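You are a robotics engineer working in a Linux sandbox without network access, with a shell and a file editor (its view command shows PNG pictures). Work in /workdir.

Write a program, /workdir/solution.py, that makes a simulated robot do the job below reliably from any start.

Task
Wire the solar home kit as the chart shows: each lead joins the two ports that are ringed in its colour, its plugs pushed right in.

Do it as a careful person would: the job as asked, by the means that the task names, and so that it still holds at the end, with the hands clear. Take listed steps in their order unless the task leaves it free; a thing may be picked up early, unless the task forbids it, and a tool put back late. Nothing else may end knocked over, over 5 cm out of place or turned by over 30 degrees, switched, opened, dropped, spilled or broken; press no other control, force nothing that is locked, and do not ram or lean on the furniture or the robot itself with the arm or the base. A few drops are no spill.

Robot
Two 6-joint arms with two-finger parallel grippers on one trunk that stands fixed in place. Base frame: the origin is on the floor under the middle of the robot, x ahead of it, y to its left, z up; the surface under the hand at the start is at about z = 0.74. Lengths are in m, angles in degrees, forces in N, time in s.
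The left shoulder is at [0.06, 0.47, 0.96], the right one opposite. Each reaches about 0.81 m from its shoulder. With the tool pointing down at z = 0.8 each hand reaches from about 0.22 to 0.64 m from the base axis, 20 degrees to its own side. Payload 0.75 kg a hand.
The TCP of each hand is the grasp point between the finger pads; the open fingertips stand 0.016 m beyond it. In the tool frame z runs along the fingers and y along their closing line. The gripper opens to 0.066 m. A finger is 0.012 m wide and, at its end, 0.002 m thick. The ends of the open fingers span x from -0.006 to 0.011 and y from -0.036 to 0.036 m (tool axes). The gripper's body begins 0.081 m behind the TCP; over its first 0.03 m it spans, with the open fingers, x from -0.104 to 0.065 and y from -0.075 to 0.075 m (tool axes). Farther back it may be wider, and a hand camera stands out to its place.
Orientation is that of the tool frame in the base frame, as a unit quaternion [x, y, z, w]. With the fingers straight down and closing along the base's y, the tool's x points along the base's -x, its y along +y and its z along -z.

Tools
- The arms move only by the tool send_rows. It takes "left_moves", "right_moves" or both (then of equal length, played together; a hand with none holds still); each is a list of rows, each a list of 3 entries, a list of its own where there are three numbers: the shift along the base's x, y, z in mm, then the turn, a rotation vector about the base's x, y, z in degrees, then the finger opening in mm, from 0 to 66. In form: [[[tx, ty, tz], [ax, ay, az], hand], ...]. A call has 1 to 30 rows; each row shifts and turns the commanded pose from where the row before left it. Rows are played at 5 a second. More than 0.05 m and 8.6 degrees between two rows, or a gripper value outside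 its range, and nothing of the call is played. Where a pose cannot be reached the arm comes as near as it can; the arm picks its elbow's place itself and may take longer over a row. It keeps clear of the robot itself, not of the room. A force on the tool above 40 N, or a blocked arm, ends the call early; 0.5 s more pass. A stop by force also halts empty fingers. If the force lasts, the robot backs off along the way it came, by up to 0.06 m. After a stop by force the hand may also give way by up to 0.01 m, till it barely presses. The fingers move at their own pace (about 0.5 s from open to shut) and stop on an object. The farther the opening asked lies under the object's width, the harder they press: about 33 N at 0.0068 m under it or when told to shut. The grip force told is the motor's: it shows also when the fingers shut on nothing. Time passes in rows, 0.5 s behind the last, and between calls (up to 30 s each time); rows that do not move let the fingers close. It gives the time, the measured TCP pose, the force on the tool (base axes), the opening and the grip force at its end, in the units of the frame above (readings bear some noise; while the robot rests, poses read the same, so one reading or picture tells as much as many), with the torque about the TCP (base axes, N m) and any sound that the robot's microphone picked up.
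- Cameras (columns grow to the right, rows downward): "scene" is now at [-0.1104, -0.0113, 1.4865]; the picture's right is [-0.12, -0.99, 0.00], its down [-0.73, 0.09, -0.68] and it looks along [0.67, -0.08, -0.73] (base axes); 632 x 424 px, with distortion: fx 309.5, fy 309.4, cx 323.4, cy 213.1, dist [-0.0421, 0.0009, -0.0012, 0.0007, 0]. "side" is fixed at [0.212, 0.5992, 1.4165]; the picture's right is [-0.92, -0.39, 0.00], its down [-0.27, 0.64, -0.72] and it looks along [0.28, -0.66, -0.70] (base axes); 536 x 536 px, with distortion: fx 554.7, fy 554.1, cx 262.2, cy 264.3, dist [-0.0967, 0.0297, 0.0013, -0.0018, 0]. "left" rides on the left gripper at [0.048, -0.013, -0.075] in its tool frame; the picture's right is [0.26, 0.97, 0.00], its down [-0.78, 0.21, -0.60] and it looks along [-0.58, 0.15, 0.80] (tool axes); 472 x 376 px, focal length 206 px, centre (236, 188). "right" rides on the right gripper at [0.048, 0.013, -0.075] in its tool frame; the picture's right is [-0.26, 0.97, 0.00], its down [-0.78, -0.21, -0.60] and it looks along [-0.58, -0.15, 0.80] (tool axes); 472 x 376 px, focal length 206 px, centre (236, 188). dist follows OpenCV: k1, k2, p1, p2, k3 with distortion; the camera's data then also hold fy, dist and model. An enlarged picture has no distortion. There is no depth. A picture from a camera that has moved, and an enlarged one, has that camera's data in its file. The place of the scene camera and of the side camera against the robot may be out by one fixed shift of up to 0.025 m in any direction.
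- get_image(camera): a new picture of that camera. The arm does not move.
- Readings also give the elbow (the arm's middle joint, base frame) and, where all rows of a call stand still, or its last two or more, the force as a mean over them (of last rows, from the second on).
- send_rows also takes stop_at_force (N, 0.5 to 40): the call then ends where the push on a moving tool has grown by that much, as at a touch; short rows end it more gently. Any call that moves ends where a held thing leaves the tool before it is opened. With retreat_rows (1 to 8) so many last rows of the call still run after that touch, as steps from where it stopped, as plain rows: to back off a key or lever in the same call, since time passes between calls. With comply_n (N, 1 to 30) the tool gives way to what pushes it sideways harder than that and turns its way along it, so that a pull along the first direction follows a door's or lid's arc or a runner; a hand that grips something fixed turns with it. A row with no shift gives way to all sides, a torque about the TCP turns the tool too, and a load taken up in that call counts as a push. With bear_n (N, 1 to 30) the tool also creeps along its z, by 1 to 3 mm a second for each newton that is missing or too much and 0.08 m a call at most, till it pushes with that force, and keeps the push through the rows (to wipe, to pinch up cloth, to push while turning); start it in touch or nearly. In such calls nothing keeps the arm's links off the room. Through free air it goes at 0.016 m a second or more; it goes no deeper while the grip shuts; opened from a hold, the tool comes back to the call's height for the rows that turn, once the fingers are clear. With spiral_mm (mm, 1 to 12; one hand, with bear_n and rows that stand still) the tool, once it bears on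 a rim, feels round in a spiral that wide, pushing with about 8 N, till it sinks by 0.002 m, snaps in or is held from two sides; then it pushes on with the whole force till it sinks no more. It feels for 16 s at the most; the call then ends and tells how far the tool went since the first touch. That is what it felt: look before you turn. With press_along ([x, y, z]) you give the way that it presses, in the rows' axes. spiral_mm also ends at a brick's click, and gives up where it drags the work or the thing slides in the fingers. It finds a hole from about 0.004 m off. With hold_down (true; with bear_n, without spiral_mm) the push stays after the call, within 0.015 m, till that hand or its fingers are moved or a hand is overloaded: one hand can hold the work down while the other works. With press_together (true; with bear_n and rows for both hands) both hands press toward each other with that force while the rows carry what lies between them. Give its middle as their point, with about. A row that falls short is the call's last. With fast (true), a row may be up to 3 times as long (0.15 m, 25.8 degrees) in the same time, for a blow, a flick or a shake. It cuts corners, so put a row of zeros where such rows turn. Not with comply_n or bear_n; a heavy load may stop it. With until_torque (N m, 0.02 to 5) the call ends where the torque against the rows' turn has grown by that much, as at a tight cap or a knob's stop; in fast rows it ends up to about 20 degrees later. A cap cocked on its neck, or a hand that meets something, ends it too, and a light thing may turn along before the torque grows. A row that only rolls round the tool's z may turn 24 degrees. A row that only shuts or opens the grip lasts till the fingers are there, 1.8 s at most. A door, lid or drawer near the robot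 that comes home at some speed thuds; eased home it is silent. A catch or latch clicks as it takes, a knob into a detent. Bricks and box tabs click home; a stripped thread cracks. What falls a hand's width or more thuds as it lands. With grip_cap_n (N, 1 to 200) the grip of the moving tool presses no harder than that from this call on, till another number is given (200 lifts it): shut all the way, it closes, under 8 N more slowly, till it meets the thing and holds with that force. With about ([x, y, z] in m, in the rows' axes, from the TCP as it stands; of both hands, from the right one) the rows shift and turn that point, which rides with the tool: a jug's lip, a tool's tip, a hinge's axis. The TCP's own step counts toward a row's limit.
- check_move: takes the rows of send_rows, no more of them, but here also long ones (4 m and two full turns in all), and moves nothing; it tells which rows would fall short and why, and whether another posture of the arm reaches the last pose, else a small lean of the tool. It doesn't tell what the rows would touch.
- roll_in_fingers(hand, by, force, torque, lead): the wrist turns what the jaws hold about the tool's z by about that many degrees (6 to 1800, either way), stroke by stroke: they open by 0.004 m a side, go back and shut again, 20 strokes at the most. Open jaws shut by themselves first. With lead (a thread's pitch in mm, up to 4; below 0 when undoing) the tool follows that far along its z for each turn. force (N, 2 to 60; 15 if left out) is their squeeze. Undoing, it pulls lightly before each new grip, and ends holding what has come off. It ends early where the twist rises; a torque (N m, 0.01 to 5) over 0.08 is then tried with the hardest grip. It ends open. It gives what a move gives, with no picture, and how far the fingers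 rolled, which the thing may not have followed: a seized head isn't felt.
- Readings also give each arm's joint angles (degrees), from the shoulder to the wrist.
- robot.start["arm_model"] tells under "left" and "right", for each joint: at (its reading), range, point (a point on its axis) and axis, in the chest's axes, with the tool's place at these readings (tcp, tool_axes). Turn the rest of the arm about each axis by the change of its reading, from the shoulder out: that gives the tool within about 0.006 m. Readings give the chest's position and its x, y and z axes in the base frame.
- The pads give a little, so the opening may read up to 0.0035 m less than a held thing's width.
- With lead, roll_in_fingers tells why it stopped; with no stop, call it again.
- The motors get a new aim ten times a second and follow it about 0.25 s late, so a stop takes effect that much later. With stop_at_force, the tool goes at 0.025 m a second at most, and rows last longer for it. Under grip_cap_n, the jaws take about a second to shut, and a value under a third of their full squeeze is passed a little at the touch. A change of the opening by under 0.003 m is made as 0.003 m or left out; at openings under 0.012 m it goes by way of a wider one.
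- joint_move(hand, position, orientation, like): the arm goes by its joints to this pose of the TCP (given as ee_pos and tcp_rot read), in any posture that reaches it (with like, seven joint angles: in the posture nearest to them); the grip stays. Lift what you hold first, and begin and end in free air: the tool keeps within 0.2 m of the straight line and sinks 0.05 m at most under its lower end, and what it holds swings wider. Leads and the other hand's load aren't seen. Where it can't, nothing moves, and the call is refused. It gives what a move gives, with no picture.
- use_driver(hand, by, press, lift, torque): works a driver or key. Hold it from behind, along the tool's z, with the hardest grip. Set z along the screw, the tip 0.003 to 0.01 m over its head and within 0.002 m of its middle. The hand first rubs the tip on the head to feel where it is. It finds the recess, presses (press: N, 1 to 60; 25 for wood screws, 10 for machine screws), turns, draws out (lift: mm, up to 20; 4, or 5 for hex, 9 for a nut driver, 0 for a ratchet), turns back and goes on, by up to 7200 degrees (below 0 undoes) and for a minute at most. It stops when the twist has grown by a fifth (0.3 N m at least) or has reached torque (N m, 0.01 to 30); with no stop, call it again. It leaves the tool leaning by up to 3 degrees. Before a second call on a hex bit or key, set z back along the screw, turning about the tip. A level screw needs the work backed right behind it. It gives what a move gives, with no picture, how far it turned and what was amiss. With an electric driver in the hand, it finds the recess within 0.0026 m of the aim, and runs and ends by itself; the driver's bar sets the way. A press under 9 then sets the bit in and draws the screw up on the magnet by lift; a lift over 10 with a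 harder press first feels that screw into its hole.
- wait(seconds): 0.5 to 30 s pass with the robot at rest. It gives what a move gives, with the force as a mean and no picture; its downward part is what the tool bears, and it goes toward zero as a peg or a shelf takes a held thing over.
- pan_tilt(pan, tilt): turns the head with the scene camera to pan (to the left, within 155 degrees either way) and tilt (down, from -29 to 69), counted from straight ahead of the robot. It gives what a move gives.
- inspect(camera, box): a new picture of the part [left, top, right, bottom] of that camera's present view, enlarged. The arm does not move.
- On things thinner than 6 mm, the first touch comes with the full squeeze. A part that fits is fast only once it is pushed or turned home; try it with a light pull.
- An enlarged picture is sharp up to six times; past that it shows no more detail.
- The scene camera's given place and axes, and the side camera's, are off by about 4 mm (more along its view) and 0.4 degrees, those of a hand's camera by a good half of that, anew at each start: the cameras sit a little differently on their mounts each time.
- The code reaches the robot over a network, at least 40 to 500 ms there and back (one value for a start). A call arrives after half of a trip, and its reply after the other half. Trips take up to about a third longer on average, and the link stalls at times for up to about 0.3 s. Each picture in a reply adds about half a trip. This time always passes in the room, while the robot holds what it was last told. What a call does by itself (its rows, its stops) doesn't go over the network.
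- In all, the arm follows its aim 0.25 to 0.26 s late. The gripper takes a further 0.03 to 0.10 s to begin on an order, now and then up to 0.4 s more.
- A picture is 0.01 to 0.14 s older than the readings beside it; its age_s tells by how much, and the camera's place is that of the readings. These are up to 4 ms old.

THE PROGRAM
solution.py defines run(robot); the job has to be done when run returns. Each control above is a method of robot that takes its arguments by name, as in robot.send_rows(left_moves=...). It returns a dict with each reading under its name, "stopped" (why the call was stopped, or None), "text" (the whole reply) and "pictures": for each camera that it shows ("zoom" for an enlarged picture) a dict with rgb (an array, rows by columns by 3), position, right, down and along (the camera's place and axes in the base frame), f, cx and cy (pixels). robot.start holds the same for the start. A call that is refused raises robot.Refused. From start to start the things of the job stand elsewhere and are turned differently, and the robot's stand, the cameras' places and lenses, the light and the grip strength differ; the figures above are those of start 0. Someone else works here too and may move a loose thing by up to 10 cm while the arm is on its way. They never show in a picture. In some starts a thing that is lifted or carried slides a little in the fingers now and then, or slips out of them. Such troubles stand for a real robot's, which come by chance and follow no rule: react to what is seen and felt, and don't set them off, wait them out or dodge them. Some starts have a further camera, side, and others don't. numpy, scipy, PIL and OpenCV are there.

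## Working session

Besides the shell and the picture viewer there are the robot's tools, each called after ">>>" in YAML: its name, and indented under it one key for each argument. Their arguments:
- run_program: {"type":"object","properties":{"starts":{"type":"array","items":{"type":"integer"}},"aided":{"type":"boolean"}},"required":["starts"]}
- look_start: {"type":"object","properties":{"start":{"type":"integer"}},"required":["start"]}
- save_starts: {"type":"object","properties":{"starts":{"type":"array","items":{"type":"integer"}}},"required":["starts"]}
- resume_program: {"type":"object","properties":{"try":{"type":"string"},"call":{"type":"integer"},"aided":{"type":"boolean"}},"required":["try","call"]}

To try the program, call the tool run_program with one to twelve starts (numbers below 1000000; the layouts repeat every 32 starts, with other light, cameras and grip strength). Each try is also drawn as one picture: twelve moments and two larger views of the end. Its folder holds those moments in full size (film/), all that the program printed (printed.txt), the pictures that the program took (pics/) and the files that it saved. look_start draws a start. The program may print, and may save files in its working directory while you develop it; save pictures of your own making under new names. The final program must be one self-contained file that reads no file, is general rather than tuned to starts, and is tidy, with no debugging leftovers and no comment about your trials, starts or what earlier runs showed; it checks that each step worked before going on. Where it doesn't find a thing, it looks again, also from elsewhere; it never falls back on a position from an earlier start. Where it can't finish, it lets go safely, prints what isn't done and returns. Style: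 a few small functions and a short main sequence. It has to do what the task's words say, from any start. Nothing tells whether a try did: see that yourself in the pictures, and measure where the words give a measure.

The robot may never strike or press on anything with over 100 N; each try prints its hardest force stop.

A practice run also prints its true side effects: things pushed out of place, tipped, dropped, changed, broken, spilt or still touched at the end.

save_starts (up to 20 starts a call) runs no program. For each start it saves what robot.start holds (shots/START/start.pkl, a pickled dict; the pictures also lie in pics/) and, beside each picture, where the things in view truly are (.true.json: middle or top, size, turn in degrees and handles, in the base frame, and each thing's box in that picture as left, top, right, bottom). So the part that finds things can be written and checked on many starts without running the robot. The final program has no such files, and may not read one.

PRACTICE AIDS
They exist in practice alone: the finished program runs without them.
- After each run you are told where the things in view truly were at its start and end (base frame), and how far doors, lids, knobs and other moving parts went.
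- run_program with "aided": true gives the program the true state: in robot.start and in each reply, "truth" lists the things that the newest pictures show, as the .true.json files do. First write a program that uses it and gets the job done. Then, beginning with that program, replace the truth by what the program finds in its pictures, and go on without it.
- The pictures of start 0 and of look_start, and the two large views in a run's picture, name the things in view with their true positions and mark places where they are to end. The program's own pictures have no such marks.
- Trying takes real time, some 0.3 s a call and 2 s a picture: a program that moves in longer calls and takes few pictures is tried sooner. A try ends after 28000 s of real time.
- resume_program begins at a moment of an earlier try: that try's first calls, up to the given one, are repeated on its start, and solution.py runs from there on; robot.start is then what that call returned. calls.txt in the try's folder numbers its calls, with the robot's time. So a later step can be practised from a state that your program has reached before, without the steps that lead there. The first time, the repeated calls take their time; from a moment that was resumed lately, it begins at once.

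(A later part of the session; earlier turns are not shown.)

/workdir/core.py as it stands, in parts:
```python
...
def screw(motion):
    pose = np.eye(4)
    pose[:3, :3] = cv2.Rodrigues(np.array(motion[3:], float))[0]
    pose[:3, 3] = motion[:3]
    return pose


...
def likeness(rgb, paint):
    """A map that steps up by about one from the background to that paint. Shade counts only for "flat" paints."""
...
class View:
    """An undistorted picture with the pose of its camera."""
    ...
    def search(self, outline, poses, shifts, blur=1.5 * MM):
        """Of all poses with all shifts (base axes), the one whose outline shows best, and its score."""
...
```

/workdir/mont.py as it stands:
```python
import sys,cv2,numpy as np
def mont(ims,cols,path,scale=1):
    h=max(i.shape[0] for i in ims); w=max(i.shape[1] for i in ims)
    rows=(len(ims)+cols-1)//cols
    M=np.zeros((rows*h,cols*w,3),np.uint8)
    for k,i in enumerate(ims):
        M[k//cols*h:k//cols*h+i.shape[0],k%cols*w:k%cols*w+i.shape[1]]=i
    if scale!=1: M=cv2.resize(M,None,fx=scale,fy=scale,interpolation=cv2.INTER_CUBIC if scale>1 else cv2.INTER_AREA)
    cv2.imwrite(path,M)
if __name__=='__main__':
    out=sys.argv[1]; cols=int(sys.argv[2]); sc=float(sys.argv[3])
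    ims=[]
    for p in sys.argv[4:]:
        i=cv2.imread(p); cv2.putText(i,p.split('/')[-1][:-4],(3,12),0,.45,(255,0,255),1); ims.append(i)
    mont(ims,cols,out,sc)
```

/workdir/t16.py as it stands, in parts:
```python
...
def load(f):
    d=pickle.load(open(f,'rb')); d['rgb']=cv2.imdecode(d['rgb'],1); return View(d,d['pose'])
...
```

View /workdir/runs/020_start14/film.png

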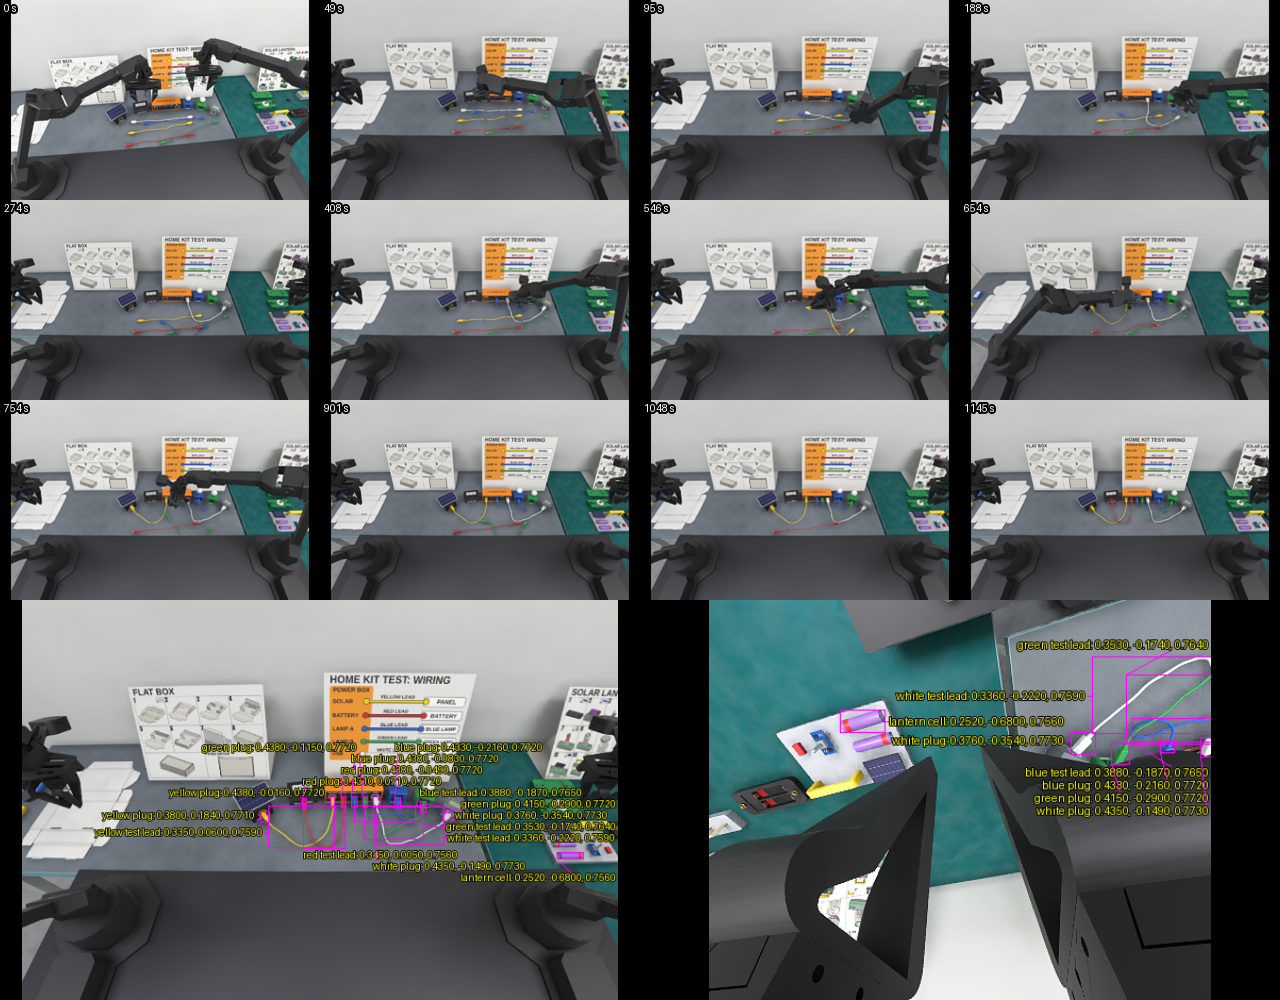

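View /workdir/v/a.png

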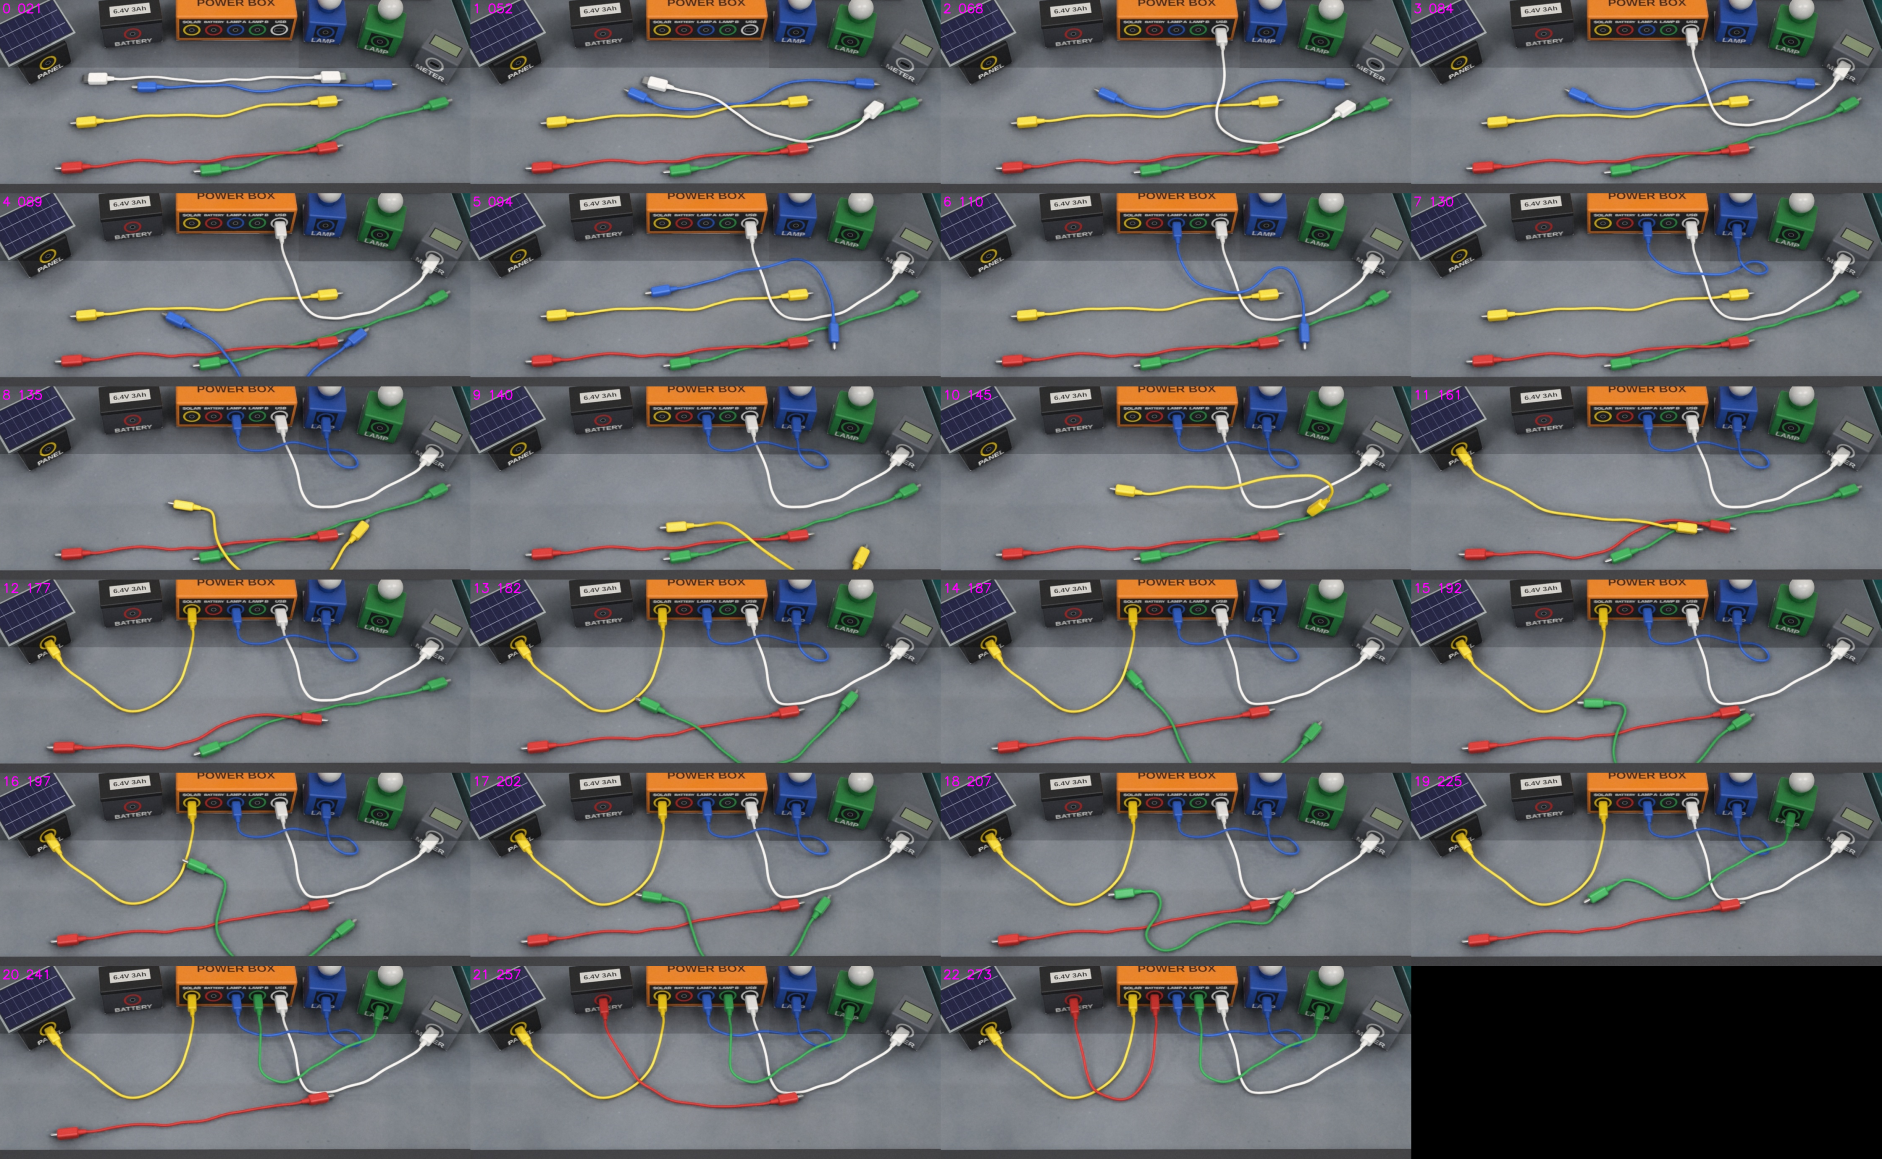

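```bash
cd /workdir && grep -n "^in\|^loose\|^JOB\|  spot" runs/020_start14/dev.txt | cut -c1-230; sed -n '/^JOB white right 30/,/^JOB white right 20/p' runs/020_start14/dev.txt | cut -c1-200 | head -90
```

```text
24:in
25:loose y:299,130,95,c0.1 y:332,-209,-84,c0.0 r:230,143,94,c0.1 r:258,-197,-79,c4.8 b:357,48,90,c0.1 b:360,-292,-89,c0.0 g:328,-365,-73,c0.0 g:226,-39,95,c5.7 w:372,121,90,c0.0 w:374,-220,-89,c5.4
27:JOB white right 30 0 port -283 0 c7.2
85:in
86:loose y:299,130,95,c0.0 y:332,-209,-83,c0.0 r:230,143,94,c0.1 r:256,-197,-79,c4.3 b:343,19,62,c0.0 b:363,-310,-94,c0.0 g:327,-365,-70,c0.0 g:226,-38,97,c4.6 w:362,-9,73,c0.0 w:318,-314,-49,c2.3
88:JOB white right 20 0 port -66 0 c2.4
123:in w1:0.3
124:loose y:299,130,95,c0.0 y:332,-209,-83,c0.0 r:230,143,94,c0.1 r:256,-197,-79,c5.0 b:343,19,62,c0.0 b:363,-310,-94,c0.0 g:327,-365,-69,c0.0 g:226,-38,98,c4.7 w:320,-316,-56,c4.0
126:JOB white right 20 0 port -283 0 c5.1
165:in w1:0.1 w-1:0.9
166:loose y:299,130,95,c0.0 y:332,-209,-83,c0.0 r:230,143,94,c0.1 r:256,-197,-80,c4.2 b:343,19,62,c0.0 b:363,-310,-94,c0.1 g:327,-365,-62,c0.0 g:226,-38,98,c5.3
168:JOB blue right 20 0 spot c7.4
169:  spot [288.5  -3.3] 82 0.03298891424903083
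178:in w1:0.1 w-1:0.8
179:loose y:299,130,95,c0.0 y:332,-209,-84,c0.0 r:230,143,94,c0.1 r:256,-197,-80,c4.9 b:291,6,59,c1.1 b:264,-238,-54,c3.1 g:327,-365,-62,c0.0 g:226,-38,99,c5.9
181:JOB blue right 20 0 spot c8.5
182:  spot [338.5 -13.2] 74 0.13228818907156048
191:in w1:0.1 w-1:0.8
192:loose y:299,130,95,c0.0 y:332,-209,-83,c0.0 r:230,143,94,c0.1 r:256,-197,-80,c3.9 b:338,-14,100,c0.1 b:270,-248,171,c2.6 g:327,-365,-62,c0.0 g:226,-38,98,c5.2
194:JOB blue right 20 0 port 0 0 c2.2
228:in b1:0.1 w1:-0.1 w-1:0.7
229:loose y:299,130,95,c0.0 y:332,-209,-83,c1.2 r:230,143,93,c0.1 r:256,-197,-80,c3.9 b:270,-248,171,c2.8 g:327,-365,-62,c0.0 g:226,-38,98,c5.2
231:JOB blue right 20 0 port -135 0 c3.8
271:in b1:0.1 b-1:0.3 w1:-0.1 w-1:0.7
272:loose y:299,130,95,c0.0 y:332,-209,-83,c0.0 r:230,143,94,c0.1 r:256,-197,-80,c4.1 g:327,-365,-63,c0.0 g:226,-38,98,c5.4
274:JOB yellow right 20 0 spot c7.4
275:  spot [298.5  -3.3] 81 0.032848788848674204
284:in b1:0.3 b-1:0.3 w1:-0.6 w-1:0.1
285:loose y:264,-242,-44,c1.8 y:303,-3,83,c0.1 r:230,143,94,c0.1 r:256,-197,-81,c4.3 g:327,-365,-63,c0.0 g:226,-38,99,c8.8
287:JOB yellow right 20 0 spot c7.5
288:  spot [258.6 -33.3] 93 0.4006924273780433
297:in b1:0.4 b-1:0.4 w1:-0.6 w-1:0.1
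298:loose y:225,-276,-35,c0.6 y:270,-34,93,c0.1 r:230,143,94,c0.1 r:256,-197,-81,c4.2 g:327,-365,-63,c0.0 g:226,-38,98,c5.5
300:JOB yellow right 20 0 spot c7.5
301:  spot [328.5  -3.2] 81 0.07448055730698194
316:in b1:0.4 b-1:0.3 w1:-0.6 w-1:0.1
317:loose y:328,-5,80,c0.0 y:300,-272,124,c3.5 r:230,143,94,c0.1 r:256,-197,-81,c4.1 g:327,-365,-63,c0.0 g:226,-38,99,c5.4
319:JOB yellow left 10 -8 port 274 0 c4.5
356:in y1:0.0 b1:0.4 b-1:0.3 w1:-0.6 w-1:0.1
357:loose y:268,-129,-96,c7.5 r:230,153,91,c0.2 r:270,-174,-99,c2.7 g:327,-363,-70,c0.0 g:227,-38,111,c1.5
359:JOB yellow left 30 0 port 65 0 c8.7
397:in y1:0.0 y-1:0.6 b1:0.3 b-1:0.3 w1:-0.6 w-1:0.1
398:loose r:229,153,90,c0.3 r:271,-178,-96,c3.1 g:327,-363,-71,c0.0 g:227,-38,111,c0.2
400:JOB green right 20 8 spot c8.6
401:  spot [293.5  -3.3] 92 0.03291885154885252
410:in y1:0.1 y-1:0.6 b1:0.3 b-1:0.3 w1:-0.7 w-1:0.1
411:loose r:230,148,96,c0.1 r:282,-189,-79,c2.4 g:293,1,61,c0.1 g:300,-276,-42,c0.1
413:JOB green right 20 0 spot c7.5
414:  spot [338.6 -23.2] 73 0.2322880908958732
423:in y1:0.0 y-1:0.6 b1:0.3 b-1:0.3 w1:-0.8 w-1:-0.0
424:loose r:230,148,96,c0.1 r:282,-189,-79,c2.4 g:251,-256,-44,c0.0 g:336,-17,36,c2.0
426:JOB green right 20 -16 spot c9.4
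427:  spot [293.5  -3.3] 92 0.03291885154885252
436:in y1:0.1 y-1:0.6 b1:0.3 b-1:0.3 w1:-0.8 w-1:0.0
437:loose r:230,148,96,c0.1 r:282,-189,-79,c5.1 g:267,-203,-58,c3.3 g:297,-2,87,c0.3
439:JOB green right 20 0 spot c7.7
440:  spot [343.6 -23.2] 72 0.265859743923197
455:in y1:0.1 y-1:0.5 b1:0.4 b-1:0.3 w1:-0.8 w-1:-0.0
456:loose r:230,148,96,c0.1 r:282,-189,-78,c2.4 g:346,-23,63,c1.1 g:247,-219,-52,c0.0
458:JOB green right 20 0 spot c8.5
459:  spot [293.5  -3.3] 92 0.03291885154885252
466:in y1:0.0 y-1:0.5 b1:0.3 b-1:0.3 w1:-0.8 w-1:-0.0
467:loose r:230,148,96,c0.1 r:282,-189,-78,c2.8 g:295,-1,79,c0.2 g:281,-234,-38,c0.0
469:JOB green right 20 0 spot c7.4
470:  spot [293.5  -3.3] 92 0.03291885154885252
479:in y1:0.1 y-1:0.5 b1:0.4 b-1:0.3 w1:-0.9 w-1:-0.1
480:loose r:230,148,96,c0.1 r:282,-188,-79,c1.6 g:289,-227,-40,c2.0 g:301,-3,96,c0.7
482:JOB green right 20 0 port -213 0 c3.0
517:in y1:0.0 y-1:0.5 b1:0.3 b-1:0.3 g-1:0.8 w1:-1.0 w-1:-0.2
518:loose r:230,148,96,c0.0 r:282,-188,-79,c1.7 g:299,-9,123,c0.2
520:JOB green right 20 0 port -33 0 c1.4
559:in y1:0.1 y-1:0.5 b1:0.2 b-1:0.3 g1:0.5 g-1:0.9 w1:-1.2 w-1:-0.3
560:loose r:230,148,96,c0.0 r:282,-188,-80,c1.9
562:JOB red left 20 8 port 154 0 c3.3
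594:in y1:0.0 y-1:0.5 r1:0.3 b1:0.3 b-1:0.3 g1:0.5 g-1:0.8 w1:-1.2 w-1:-0.9
595:loose r:281,-187,-80,c2.0
597:JOB red right 20 0 port 32 0 c3.2
630:in y1:0.1 y-1:0.4 r1:0.4 r-1:0.3 b1:0.2 b-1:0.3 g1:0.4 g-1:0.8 w1:-1.3 w-1:-0.3
631:loose
JOB white right 30 0 port -283 0 c7.2
022_plug score=1.00 seen=1.00 at=[ 0.  -0.7  0.9 -0.3  2.  -0.2] z=746.86
023_plug score=1.00 seen=1.00 at=[ 1.2  0.1 -0.5 -0.1 -0.9 -0. ] z=746.34
024_plug score=1.00 seen=1.00 at=[ 0.1 -0.2 -0.5 -0.3 -0.2 -0.1] z=745.82
  down [ 1.5  0.5 -2.4 -0.3  0.2 -0. ] [1.6, 3.8, 7.0]
    nudge want [-0.5 -2.5 -1.3] cmd [ 0.1 -1.9  0.2] miss [0.6 2.9 1.5] dq [-0.2  0.   0.4 -0.1 -0.2  0. ] [ 0.1 -0.2  0.3 -0.2 -0.4  0. ]
  down [ 1.8  0.6 -2.8 -0.6  0.3 -0.2] [3.8, 8.1, 8.3]
  shut 0.0149 26.7
025_held score=0.60 seen=0.41 at=[12.  -0.2  5.4 -0.1 10.3  0.5]
026_held score=0.64 seen=0.43 at=[ 1.7  0.4  2.2 -0.   5.4  0.7]
027_held score=0.59 seen=0.44 at=[-4.9 -0.6 -6.8  0.1  8.8 -0.4]
028_port score=0.73 seen=0.68 at=[ 0.3 -1.9  0.8  0.  -0.   0. ]
  gap 24 [-30.5  -1.7 -14.8  -0.7   9.2  -0.1]
029_held score=0.63 seen=0.49 at=[ 2.8 -0.3 -1.   0.1 -4.9 -0.9]
030_port score=0.38 seen=0.31 at=[ 0.5  0.1  0.6 -0.   0.   0. ]
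  gap 14 [-11.5  -1.2   0.2  -0.   -4.8  -0.9]
031_held score=0.78 seen=0.52 at=[ 2.6 -0.1  2.6 -0.  -9.  -0.1]
032_port score=0.40 seen=0.44 at=[-0.8  0.1 -0.4 -0.   0.  -0. ]
  gap 8 [-5.1  1.5  8.9  0.9 -9.6 -0.5]
033_held score=0.70 seen=0.59 at=[ 2.8 -0.2 -3.6  0.   9.9 -0.9]
034_port score=0.56 seen=0.54 at=[ 1.2 -0.2 -0.4  0.  -0.   0. ]
  gap 4.5 [-3.2  1.  -5.5  0.3 10.  -0.5]
035_held score=0.75 seen=0.52 at=[ 0.8 -0.1 -0.1  0.  -0.2 -0. ]
036_port score=0.40 seen=0.41 at=[ 0.2 -0.1  0.5  0.   0.   0. ]
  gap 2.5 [-1.6 -3.9 -5.2 -1.2  0.3  0. ]
    nudge want [2.2 3.3 5.2] cmd [ 4.9  7.5 12.8] miss [1.4 1.6 2.3] dq [ 0.1 -0.6 -1.3  2.5  1.  -4.1] [ 0.  -1.1 -1.3  2.3  0.9 -4.1]
037_held score=0.78 seen=0.43 at=[ -0.5   0.1   2.1  -0.  -10.5   0.6]
038_port score=0.29 seen=0.39 at=[ 0.4 -0.2 -0.2 -0.   0.   0. ]
  gap 2 [ -3.4   2.7   9.   -2.2 -10.2   1. ]
039_held score=0.74 seen=0.64 at=[ 0.8 -0.2 -2.4  0.  10.3 -0.7]
040_port score=0.49 seen=0.50 at=[-0.4  0.8 -0.   0.   0.  -0. ]
  gap 2 [-0.   0.5 -3.1  0.4  9.8 -1.1]
041_held score=0.76 seen=0.53 at=[ 0.5 -0.1  0.  -0.   0.2 -0. ]
042_port score=0.44 seen=0.41 at=[ 0.2 -0.4 -0.3  0.   0.   0. ]
  gap 2 [-2.2 -3.1 -5.4 -0.7  0.7 -0. ]
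    nudge want [ 5.7 -0.5  5.4] cmd [11.2  6.3 13.6] miss [0.1 0.  3.2] dq [-1.  -0.6 -1.2  1.8  0.8 -4.9] [-1.  -1.4 -0.9  1.8  0.8 -4.9]
  push 0 [ 2.5 -0.1  3.2 -2.4  0.6  0.2] [-1.1, -0.8, -3.7] False
  push 3 [ 5.4  7.6  4.7  2.7 -0.6 -0.8] [1.4, 2.0, 1.6] False
  push 6 [13.7 -1.1  3.6  1.3 -0.8 -1. ] [1.4, 2.1, 0.5] False
  push 9 [17.6 -1.2  1.2  0.1 -0.2 -0.1] [-6.7, 3.6, 3.3] False
043_held score=0.76 seen=0.57 at=[-0.2 -0.1 -0.1  0.  -0.4 -0.2]
044_port score=0.46 seen=0.38 at=[ 0.2  0.1  0.3 -0.   0.  -0. ]
  gap 13 [-12.8  -0.8  -1.2  -0.8  -0.8  -0.3]
    nudge want [ 4.3 -2.4  1.2] cmd [ 5.3 -2.2  0.4] miss [-1.1  0.5 -0.6] dq [-0.9  0.  -0.2 -0.6  0.  -0.2] [-0.7  0.  -0.1 -0.5  0.  -0.3]
045_held score=0.76 seen=0.55 at=[ 0.3  0.1  0.   0.  -0.1  0. ]
046_port score=0.43 seen=0.40 at=[ 0.2 -0.3 -0.   0.   0.  -0. ]
  gap 8 [-9.   0.  -0.5 -0.9 -1.  -0.3]
    nudge want [ 3.5 -2.8  0.5] cmd [ 4.4 -1.3  2.9] miss [ 1.1  0.1 -0.3] dq [-0.9  0.  -0.1 -0.3 -0.  -0.9] [-1.1  0.  -0.2 -0.6 -0.2 -0.6]
047_held score=0.76 seen=0.57 at=[-0.1  0.1 -0.  -0.   0.2  0.2]
048_port score=0.40 seen=0.44 at=[-0.3  0.2  0.  -0.   0.  -0. ]
  gap 4.5 [-3.5  0.7 -0.4 -1.1 -0.8 -0.2]
    nudge want [ 0.4 -1.2  0.4] cmd [ 0.8 -0.7  1.6] miss [ 0.1  0.2 -0.4] dq [-0.2  0.   0.  -0.   0.  -0.3] [-0.2  0.   0.   0.   0.  -0.3]
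049_held score=0.76 seen=0.64 at=[ 0.1  0.   0.  -0.   0.2  0.1]
050_port score=0.41 seen=0.42 at=[ 0.1 -0.5 -0.1 -0.   0.  -0. ]
  gap 2.5 [-2.5  0.8 -0.4 -1.4 -0.6 -0.1]
    nudge want [-0.1 -0.9  0.4] cmd [1.3 0.7 4.6] miss [1.6 2.  1.8] dq [-0.1 -0.1  0.   0.3  0.  -1.2] [-0.2 -0.5 -0.2  0.4  0.  -1.4]
051_held score=0.76 seen=0.37 at=[ 0.6  0.1  3.1  0.  -6.5  0.5]
TROUBLE carry the white plug is not seen in the fingers
in
loose y:299,130,95,c0.0 y:332,-209,-83,c0.0 r:230,143,94,c0.1 r:256,-197,-79,c4.3 b:343,19,62,c0.0 b:363,-310,-94,c0.0 g:327,-365,-70,c0.0 g:226,-38,97,c4.6 w:362,-9,73,c0.0 w:318,-314,-49,c2.3
052_scene
JOB white right 20 0 port -66 0 c2.4
```

```bash
cd /workdir && python3 mont.py v/a.png 4 0.55 runs/020_start14/n/02[3-9]*.jpg runs/020_start14/n/03[13579]*.jpg runs/020_start14/n/04[19]*.jpg runs/020_start14/n/051*.jpg runs/020_start14/n/058*.jpg
```

```text
(no output)
```

View /workdir/v/a.png

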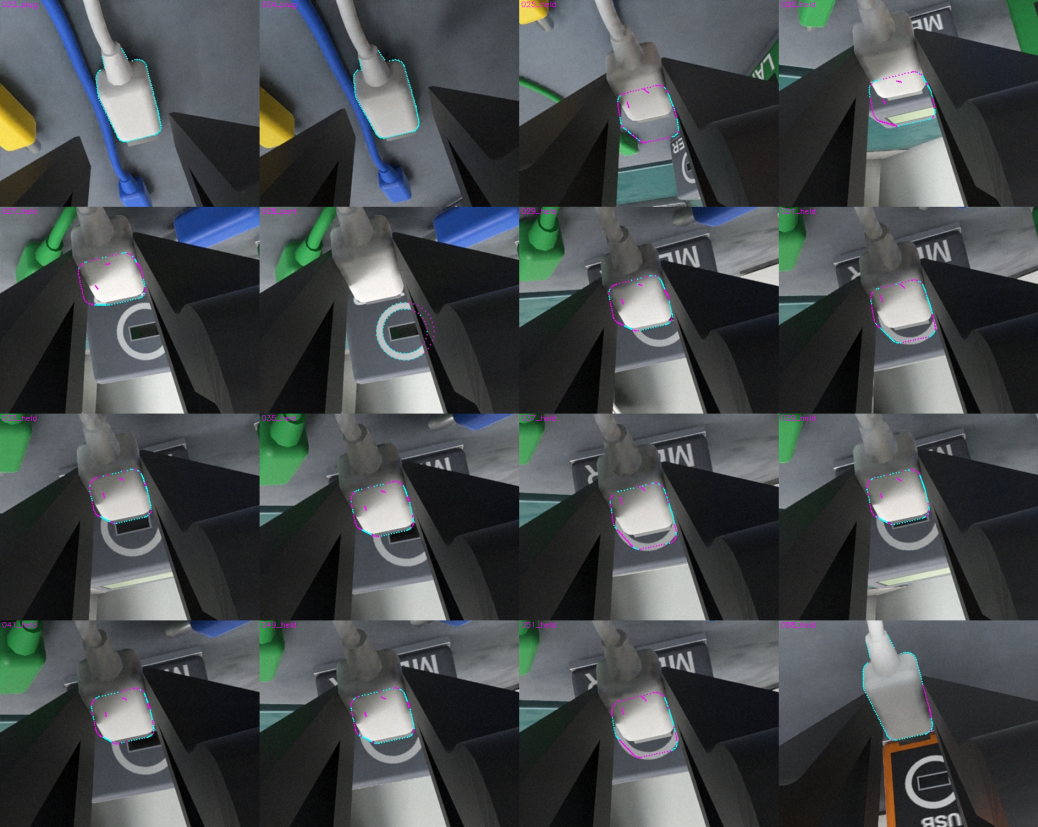

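```bash
cd /workdir && cat > t18.py <<'E'
import pickle,cv2,numpy as np,glob
from core import *
from mont import mont
ims=[]
for n in ('025','026','027','033','058','060'):
    d=pickle.load(open(glob.glob('runs/020_start14/n/%s_*.pkl'%n)[0],'rb'))
    im=d['rgb'][...,::-1]; ims.append(np.clip((im/255.)**.6*255,0,255).astype(np.uint8))
    print(d['rgb'].shape,d['f'])
mont(ims,3,'v/a.png',1.2)
E
python3 t18.py; cat dbg.py
```

```text
(376, 472, 3) 561.9
(376, 472, 3) 615.5
(376, 472, 3) 620.0
(376, 472, 3) 628.0
(376, 472, 3) 540.8
(376, 472, 3) 538.5
import cv2,numpy as np
from core import apply
def draw(v,scale=1,last=None):
    pose,parts,offsets,found,good,swell=last or v.last
    im=cv2.resize(v.rgb[...,::-1],None,fx=scale,fy=scale,interpolation=cv2.INTER_CUBIC).copy()
    P=np.concatenate([p for _,p,n in parts]); ok=np.zeros(len(P),bool); ok[found]=good
    for (u,w),o in zip((v.project(apply(pose,P))+.5)*scale,ok):
        if np.isfinite(u+w) and abs(u)+abs(w)<1e4: cv2.circle(im,(int(u),int(w)),1,(255,255,0) if o else (255,0,255),-1)
    return im
```

View /workdir/v/a.png

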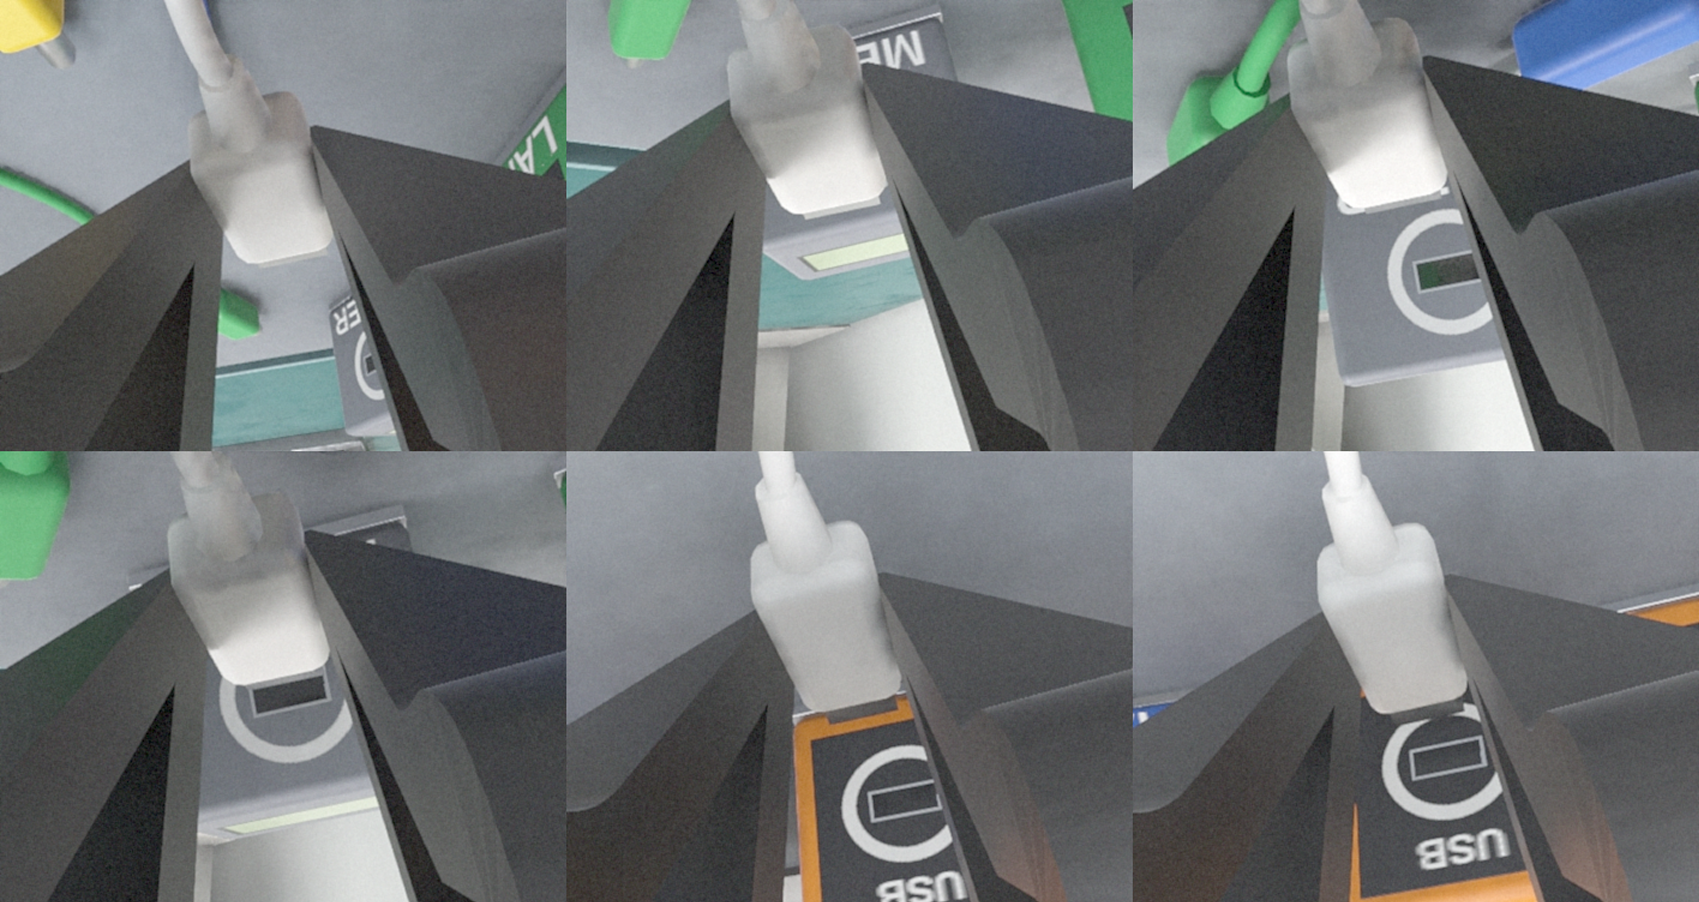

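```bash
cd /workdir && cat > heldset.py <<'E'
import pickle,glob,re,numpy as np
from core import *
def items(runs,tag='held',colour=None):
    for run in runs:
        c=None; op=0; j=0
        for l in open(run+'/dev.txt'):
            if l.startswith('JOB'): c=re.search('yellow|red|blue|green|white',l)[0]; j+=1
            if l.startswith('  shut'): op=float(l.split()[1])
            m=re.match(r'(\d+_%s) '%tag,l)
            if m and (colour is None or c==colour):
                d=pickle.load(open('%s/n/%s.pkl'%(run,m[1]),'rb'))
                if d.get('last') is None or 'at' not in d['k']: continue
                yield run[5:]+'/'+m[1][:3],j,c,op,View(d,d['pose']),d['last']@inv(screw(d['k']['at'])),d
E
cat > t18.py <<'E'
from heldset import *
from mont import mont
ims=[]
its=list(items(sorted(glob.glob('runs/01[6-9]*')+glob.glob('runs/02*')),colour='white'))
print(len(its),sorted(set((i[0][:-4],i[1]) for i in its)))
seen=set()
for name,j,c,op,v,guess,d in its:
    k=(name[:-4],j)
    n=sum(1 for s in seen if s[0]==k); seen.add((k,name))
    if n not in (0,3): continue
    r,g,b=cv2.GaussianBlur(v.rgb.astype(np.float32),(0,0),1.2).transpose(2,0,1)
    L=likeness(v.rgb,'white'); ch=np.log((r+20)/(b+20))
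    m=.9*np.log(np.minimum(np.minimum(r,g),b)+20)+4*np.minimum(ch-np.median(ch),.1)
    f=lambda a:cv2.cvtColor(np.clip((a-np.median(a))*100+100,0,255).astype(np.uint8),cv2.COLOR_GRAY2BGR)
    ims.append(np.hstack([v.rgb[...,::-1],f(m)]))
mont(ims[:32],4,'v/a.png',.5)
E
python3 t18.py
```

```text
Traceback (most recent call last):
  File "/workdir/t18.py", line 4, in <module>
    its=list(items(sorted(glob.glob('runs/01[6-9]*')+glob.glob('runs/02*')),colour='white'))
  File "/workdir/heldset.py", line 6, in items
    for l in open(run+'/dev.txt'):
             ~~~~^^^^^^^^^^^^^^^^
FileNotFoundError: [Errno 2] No such file or directory: 'runs/017_start0/dev.txt'
```

View /workdir/v/a.png

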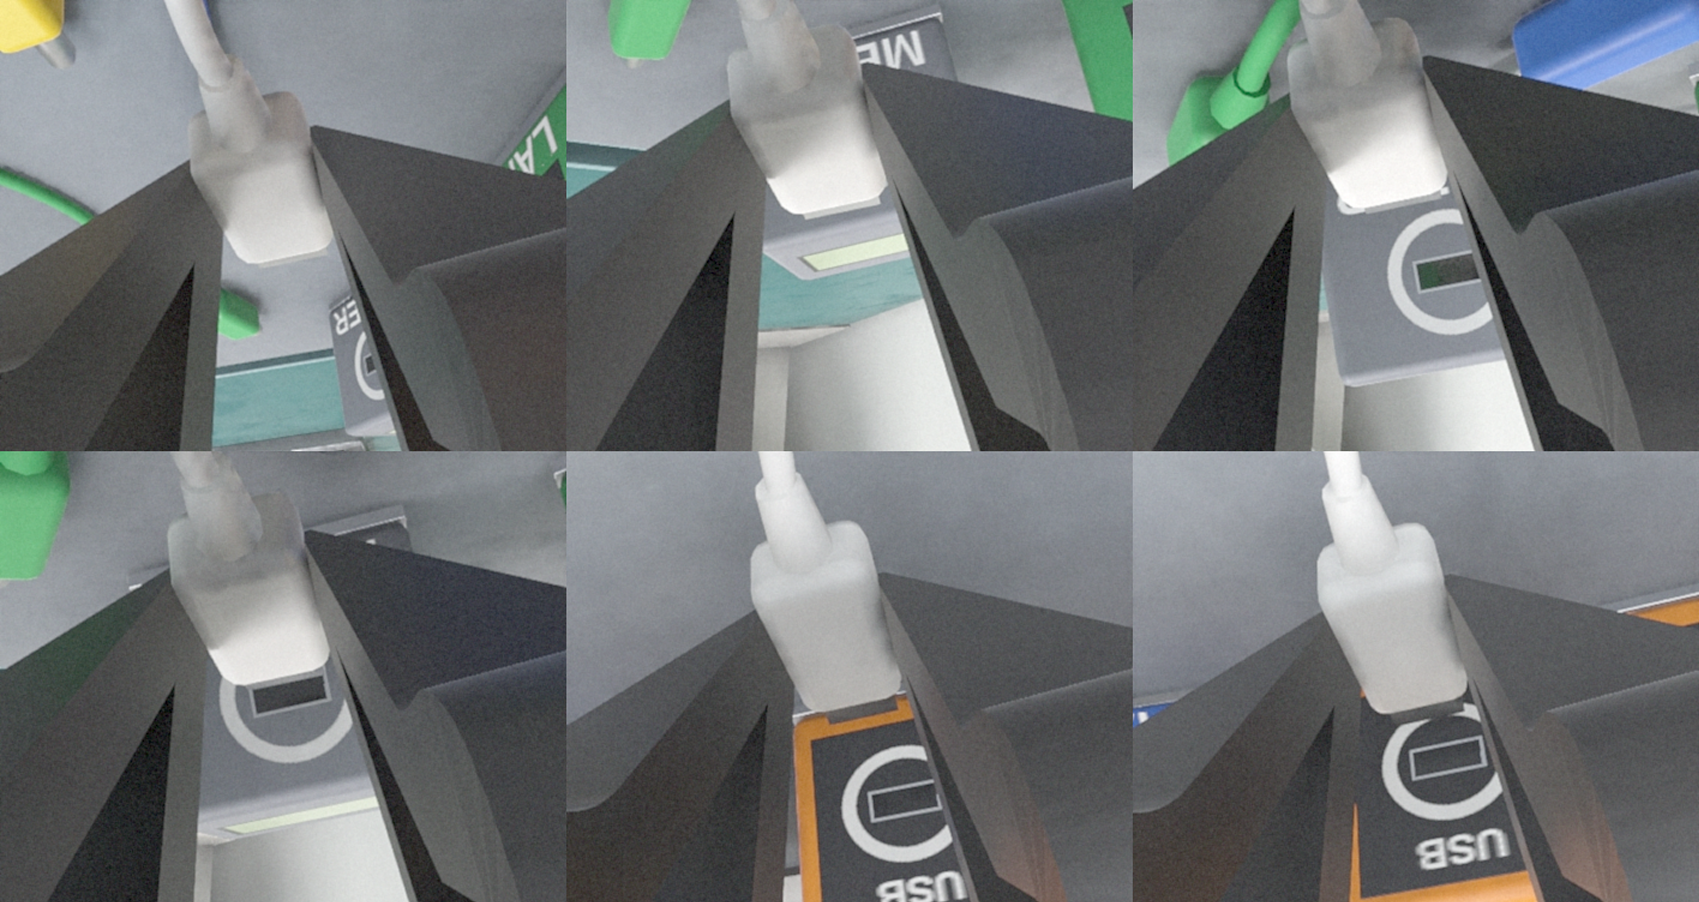

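```bash
cd /workdir && sed -i 's/    for run in runs:/    import os\n    for run in runs:\n        if not os.path.exists(run+"\/dev.txt"): continue/' heldset.py && python3 t18.py; nproc; free -g; df -h . | tail -1
```

```text
82 [('016_start0', 1), ('016_start0', 2), ('019_start14', 1), ('019_start14', 2), ('019_start14', 7), ('019_start14', 11), ('019_start14', 25), ('020_start14', 1), ('020_start14', 2), ('020_start14', 3)]
2
               total        used        free      shared  buff/cache   available
Mem:               3           0           3           0           0           3
Swap:              0           0           0
/dev/vda        252G  3.2G   78G   4% /
```

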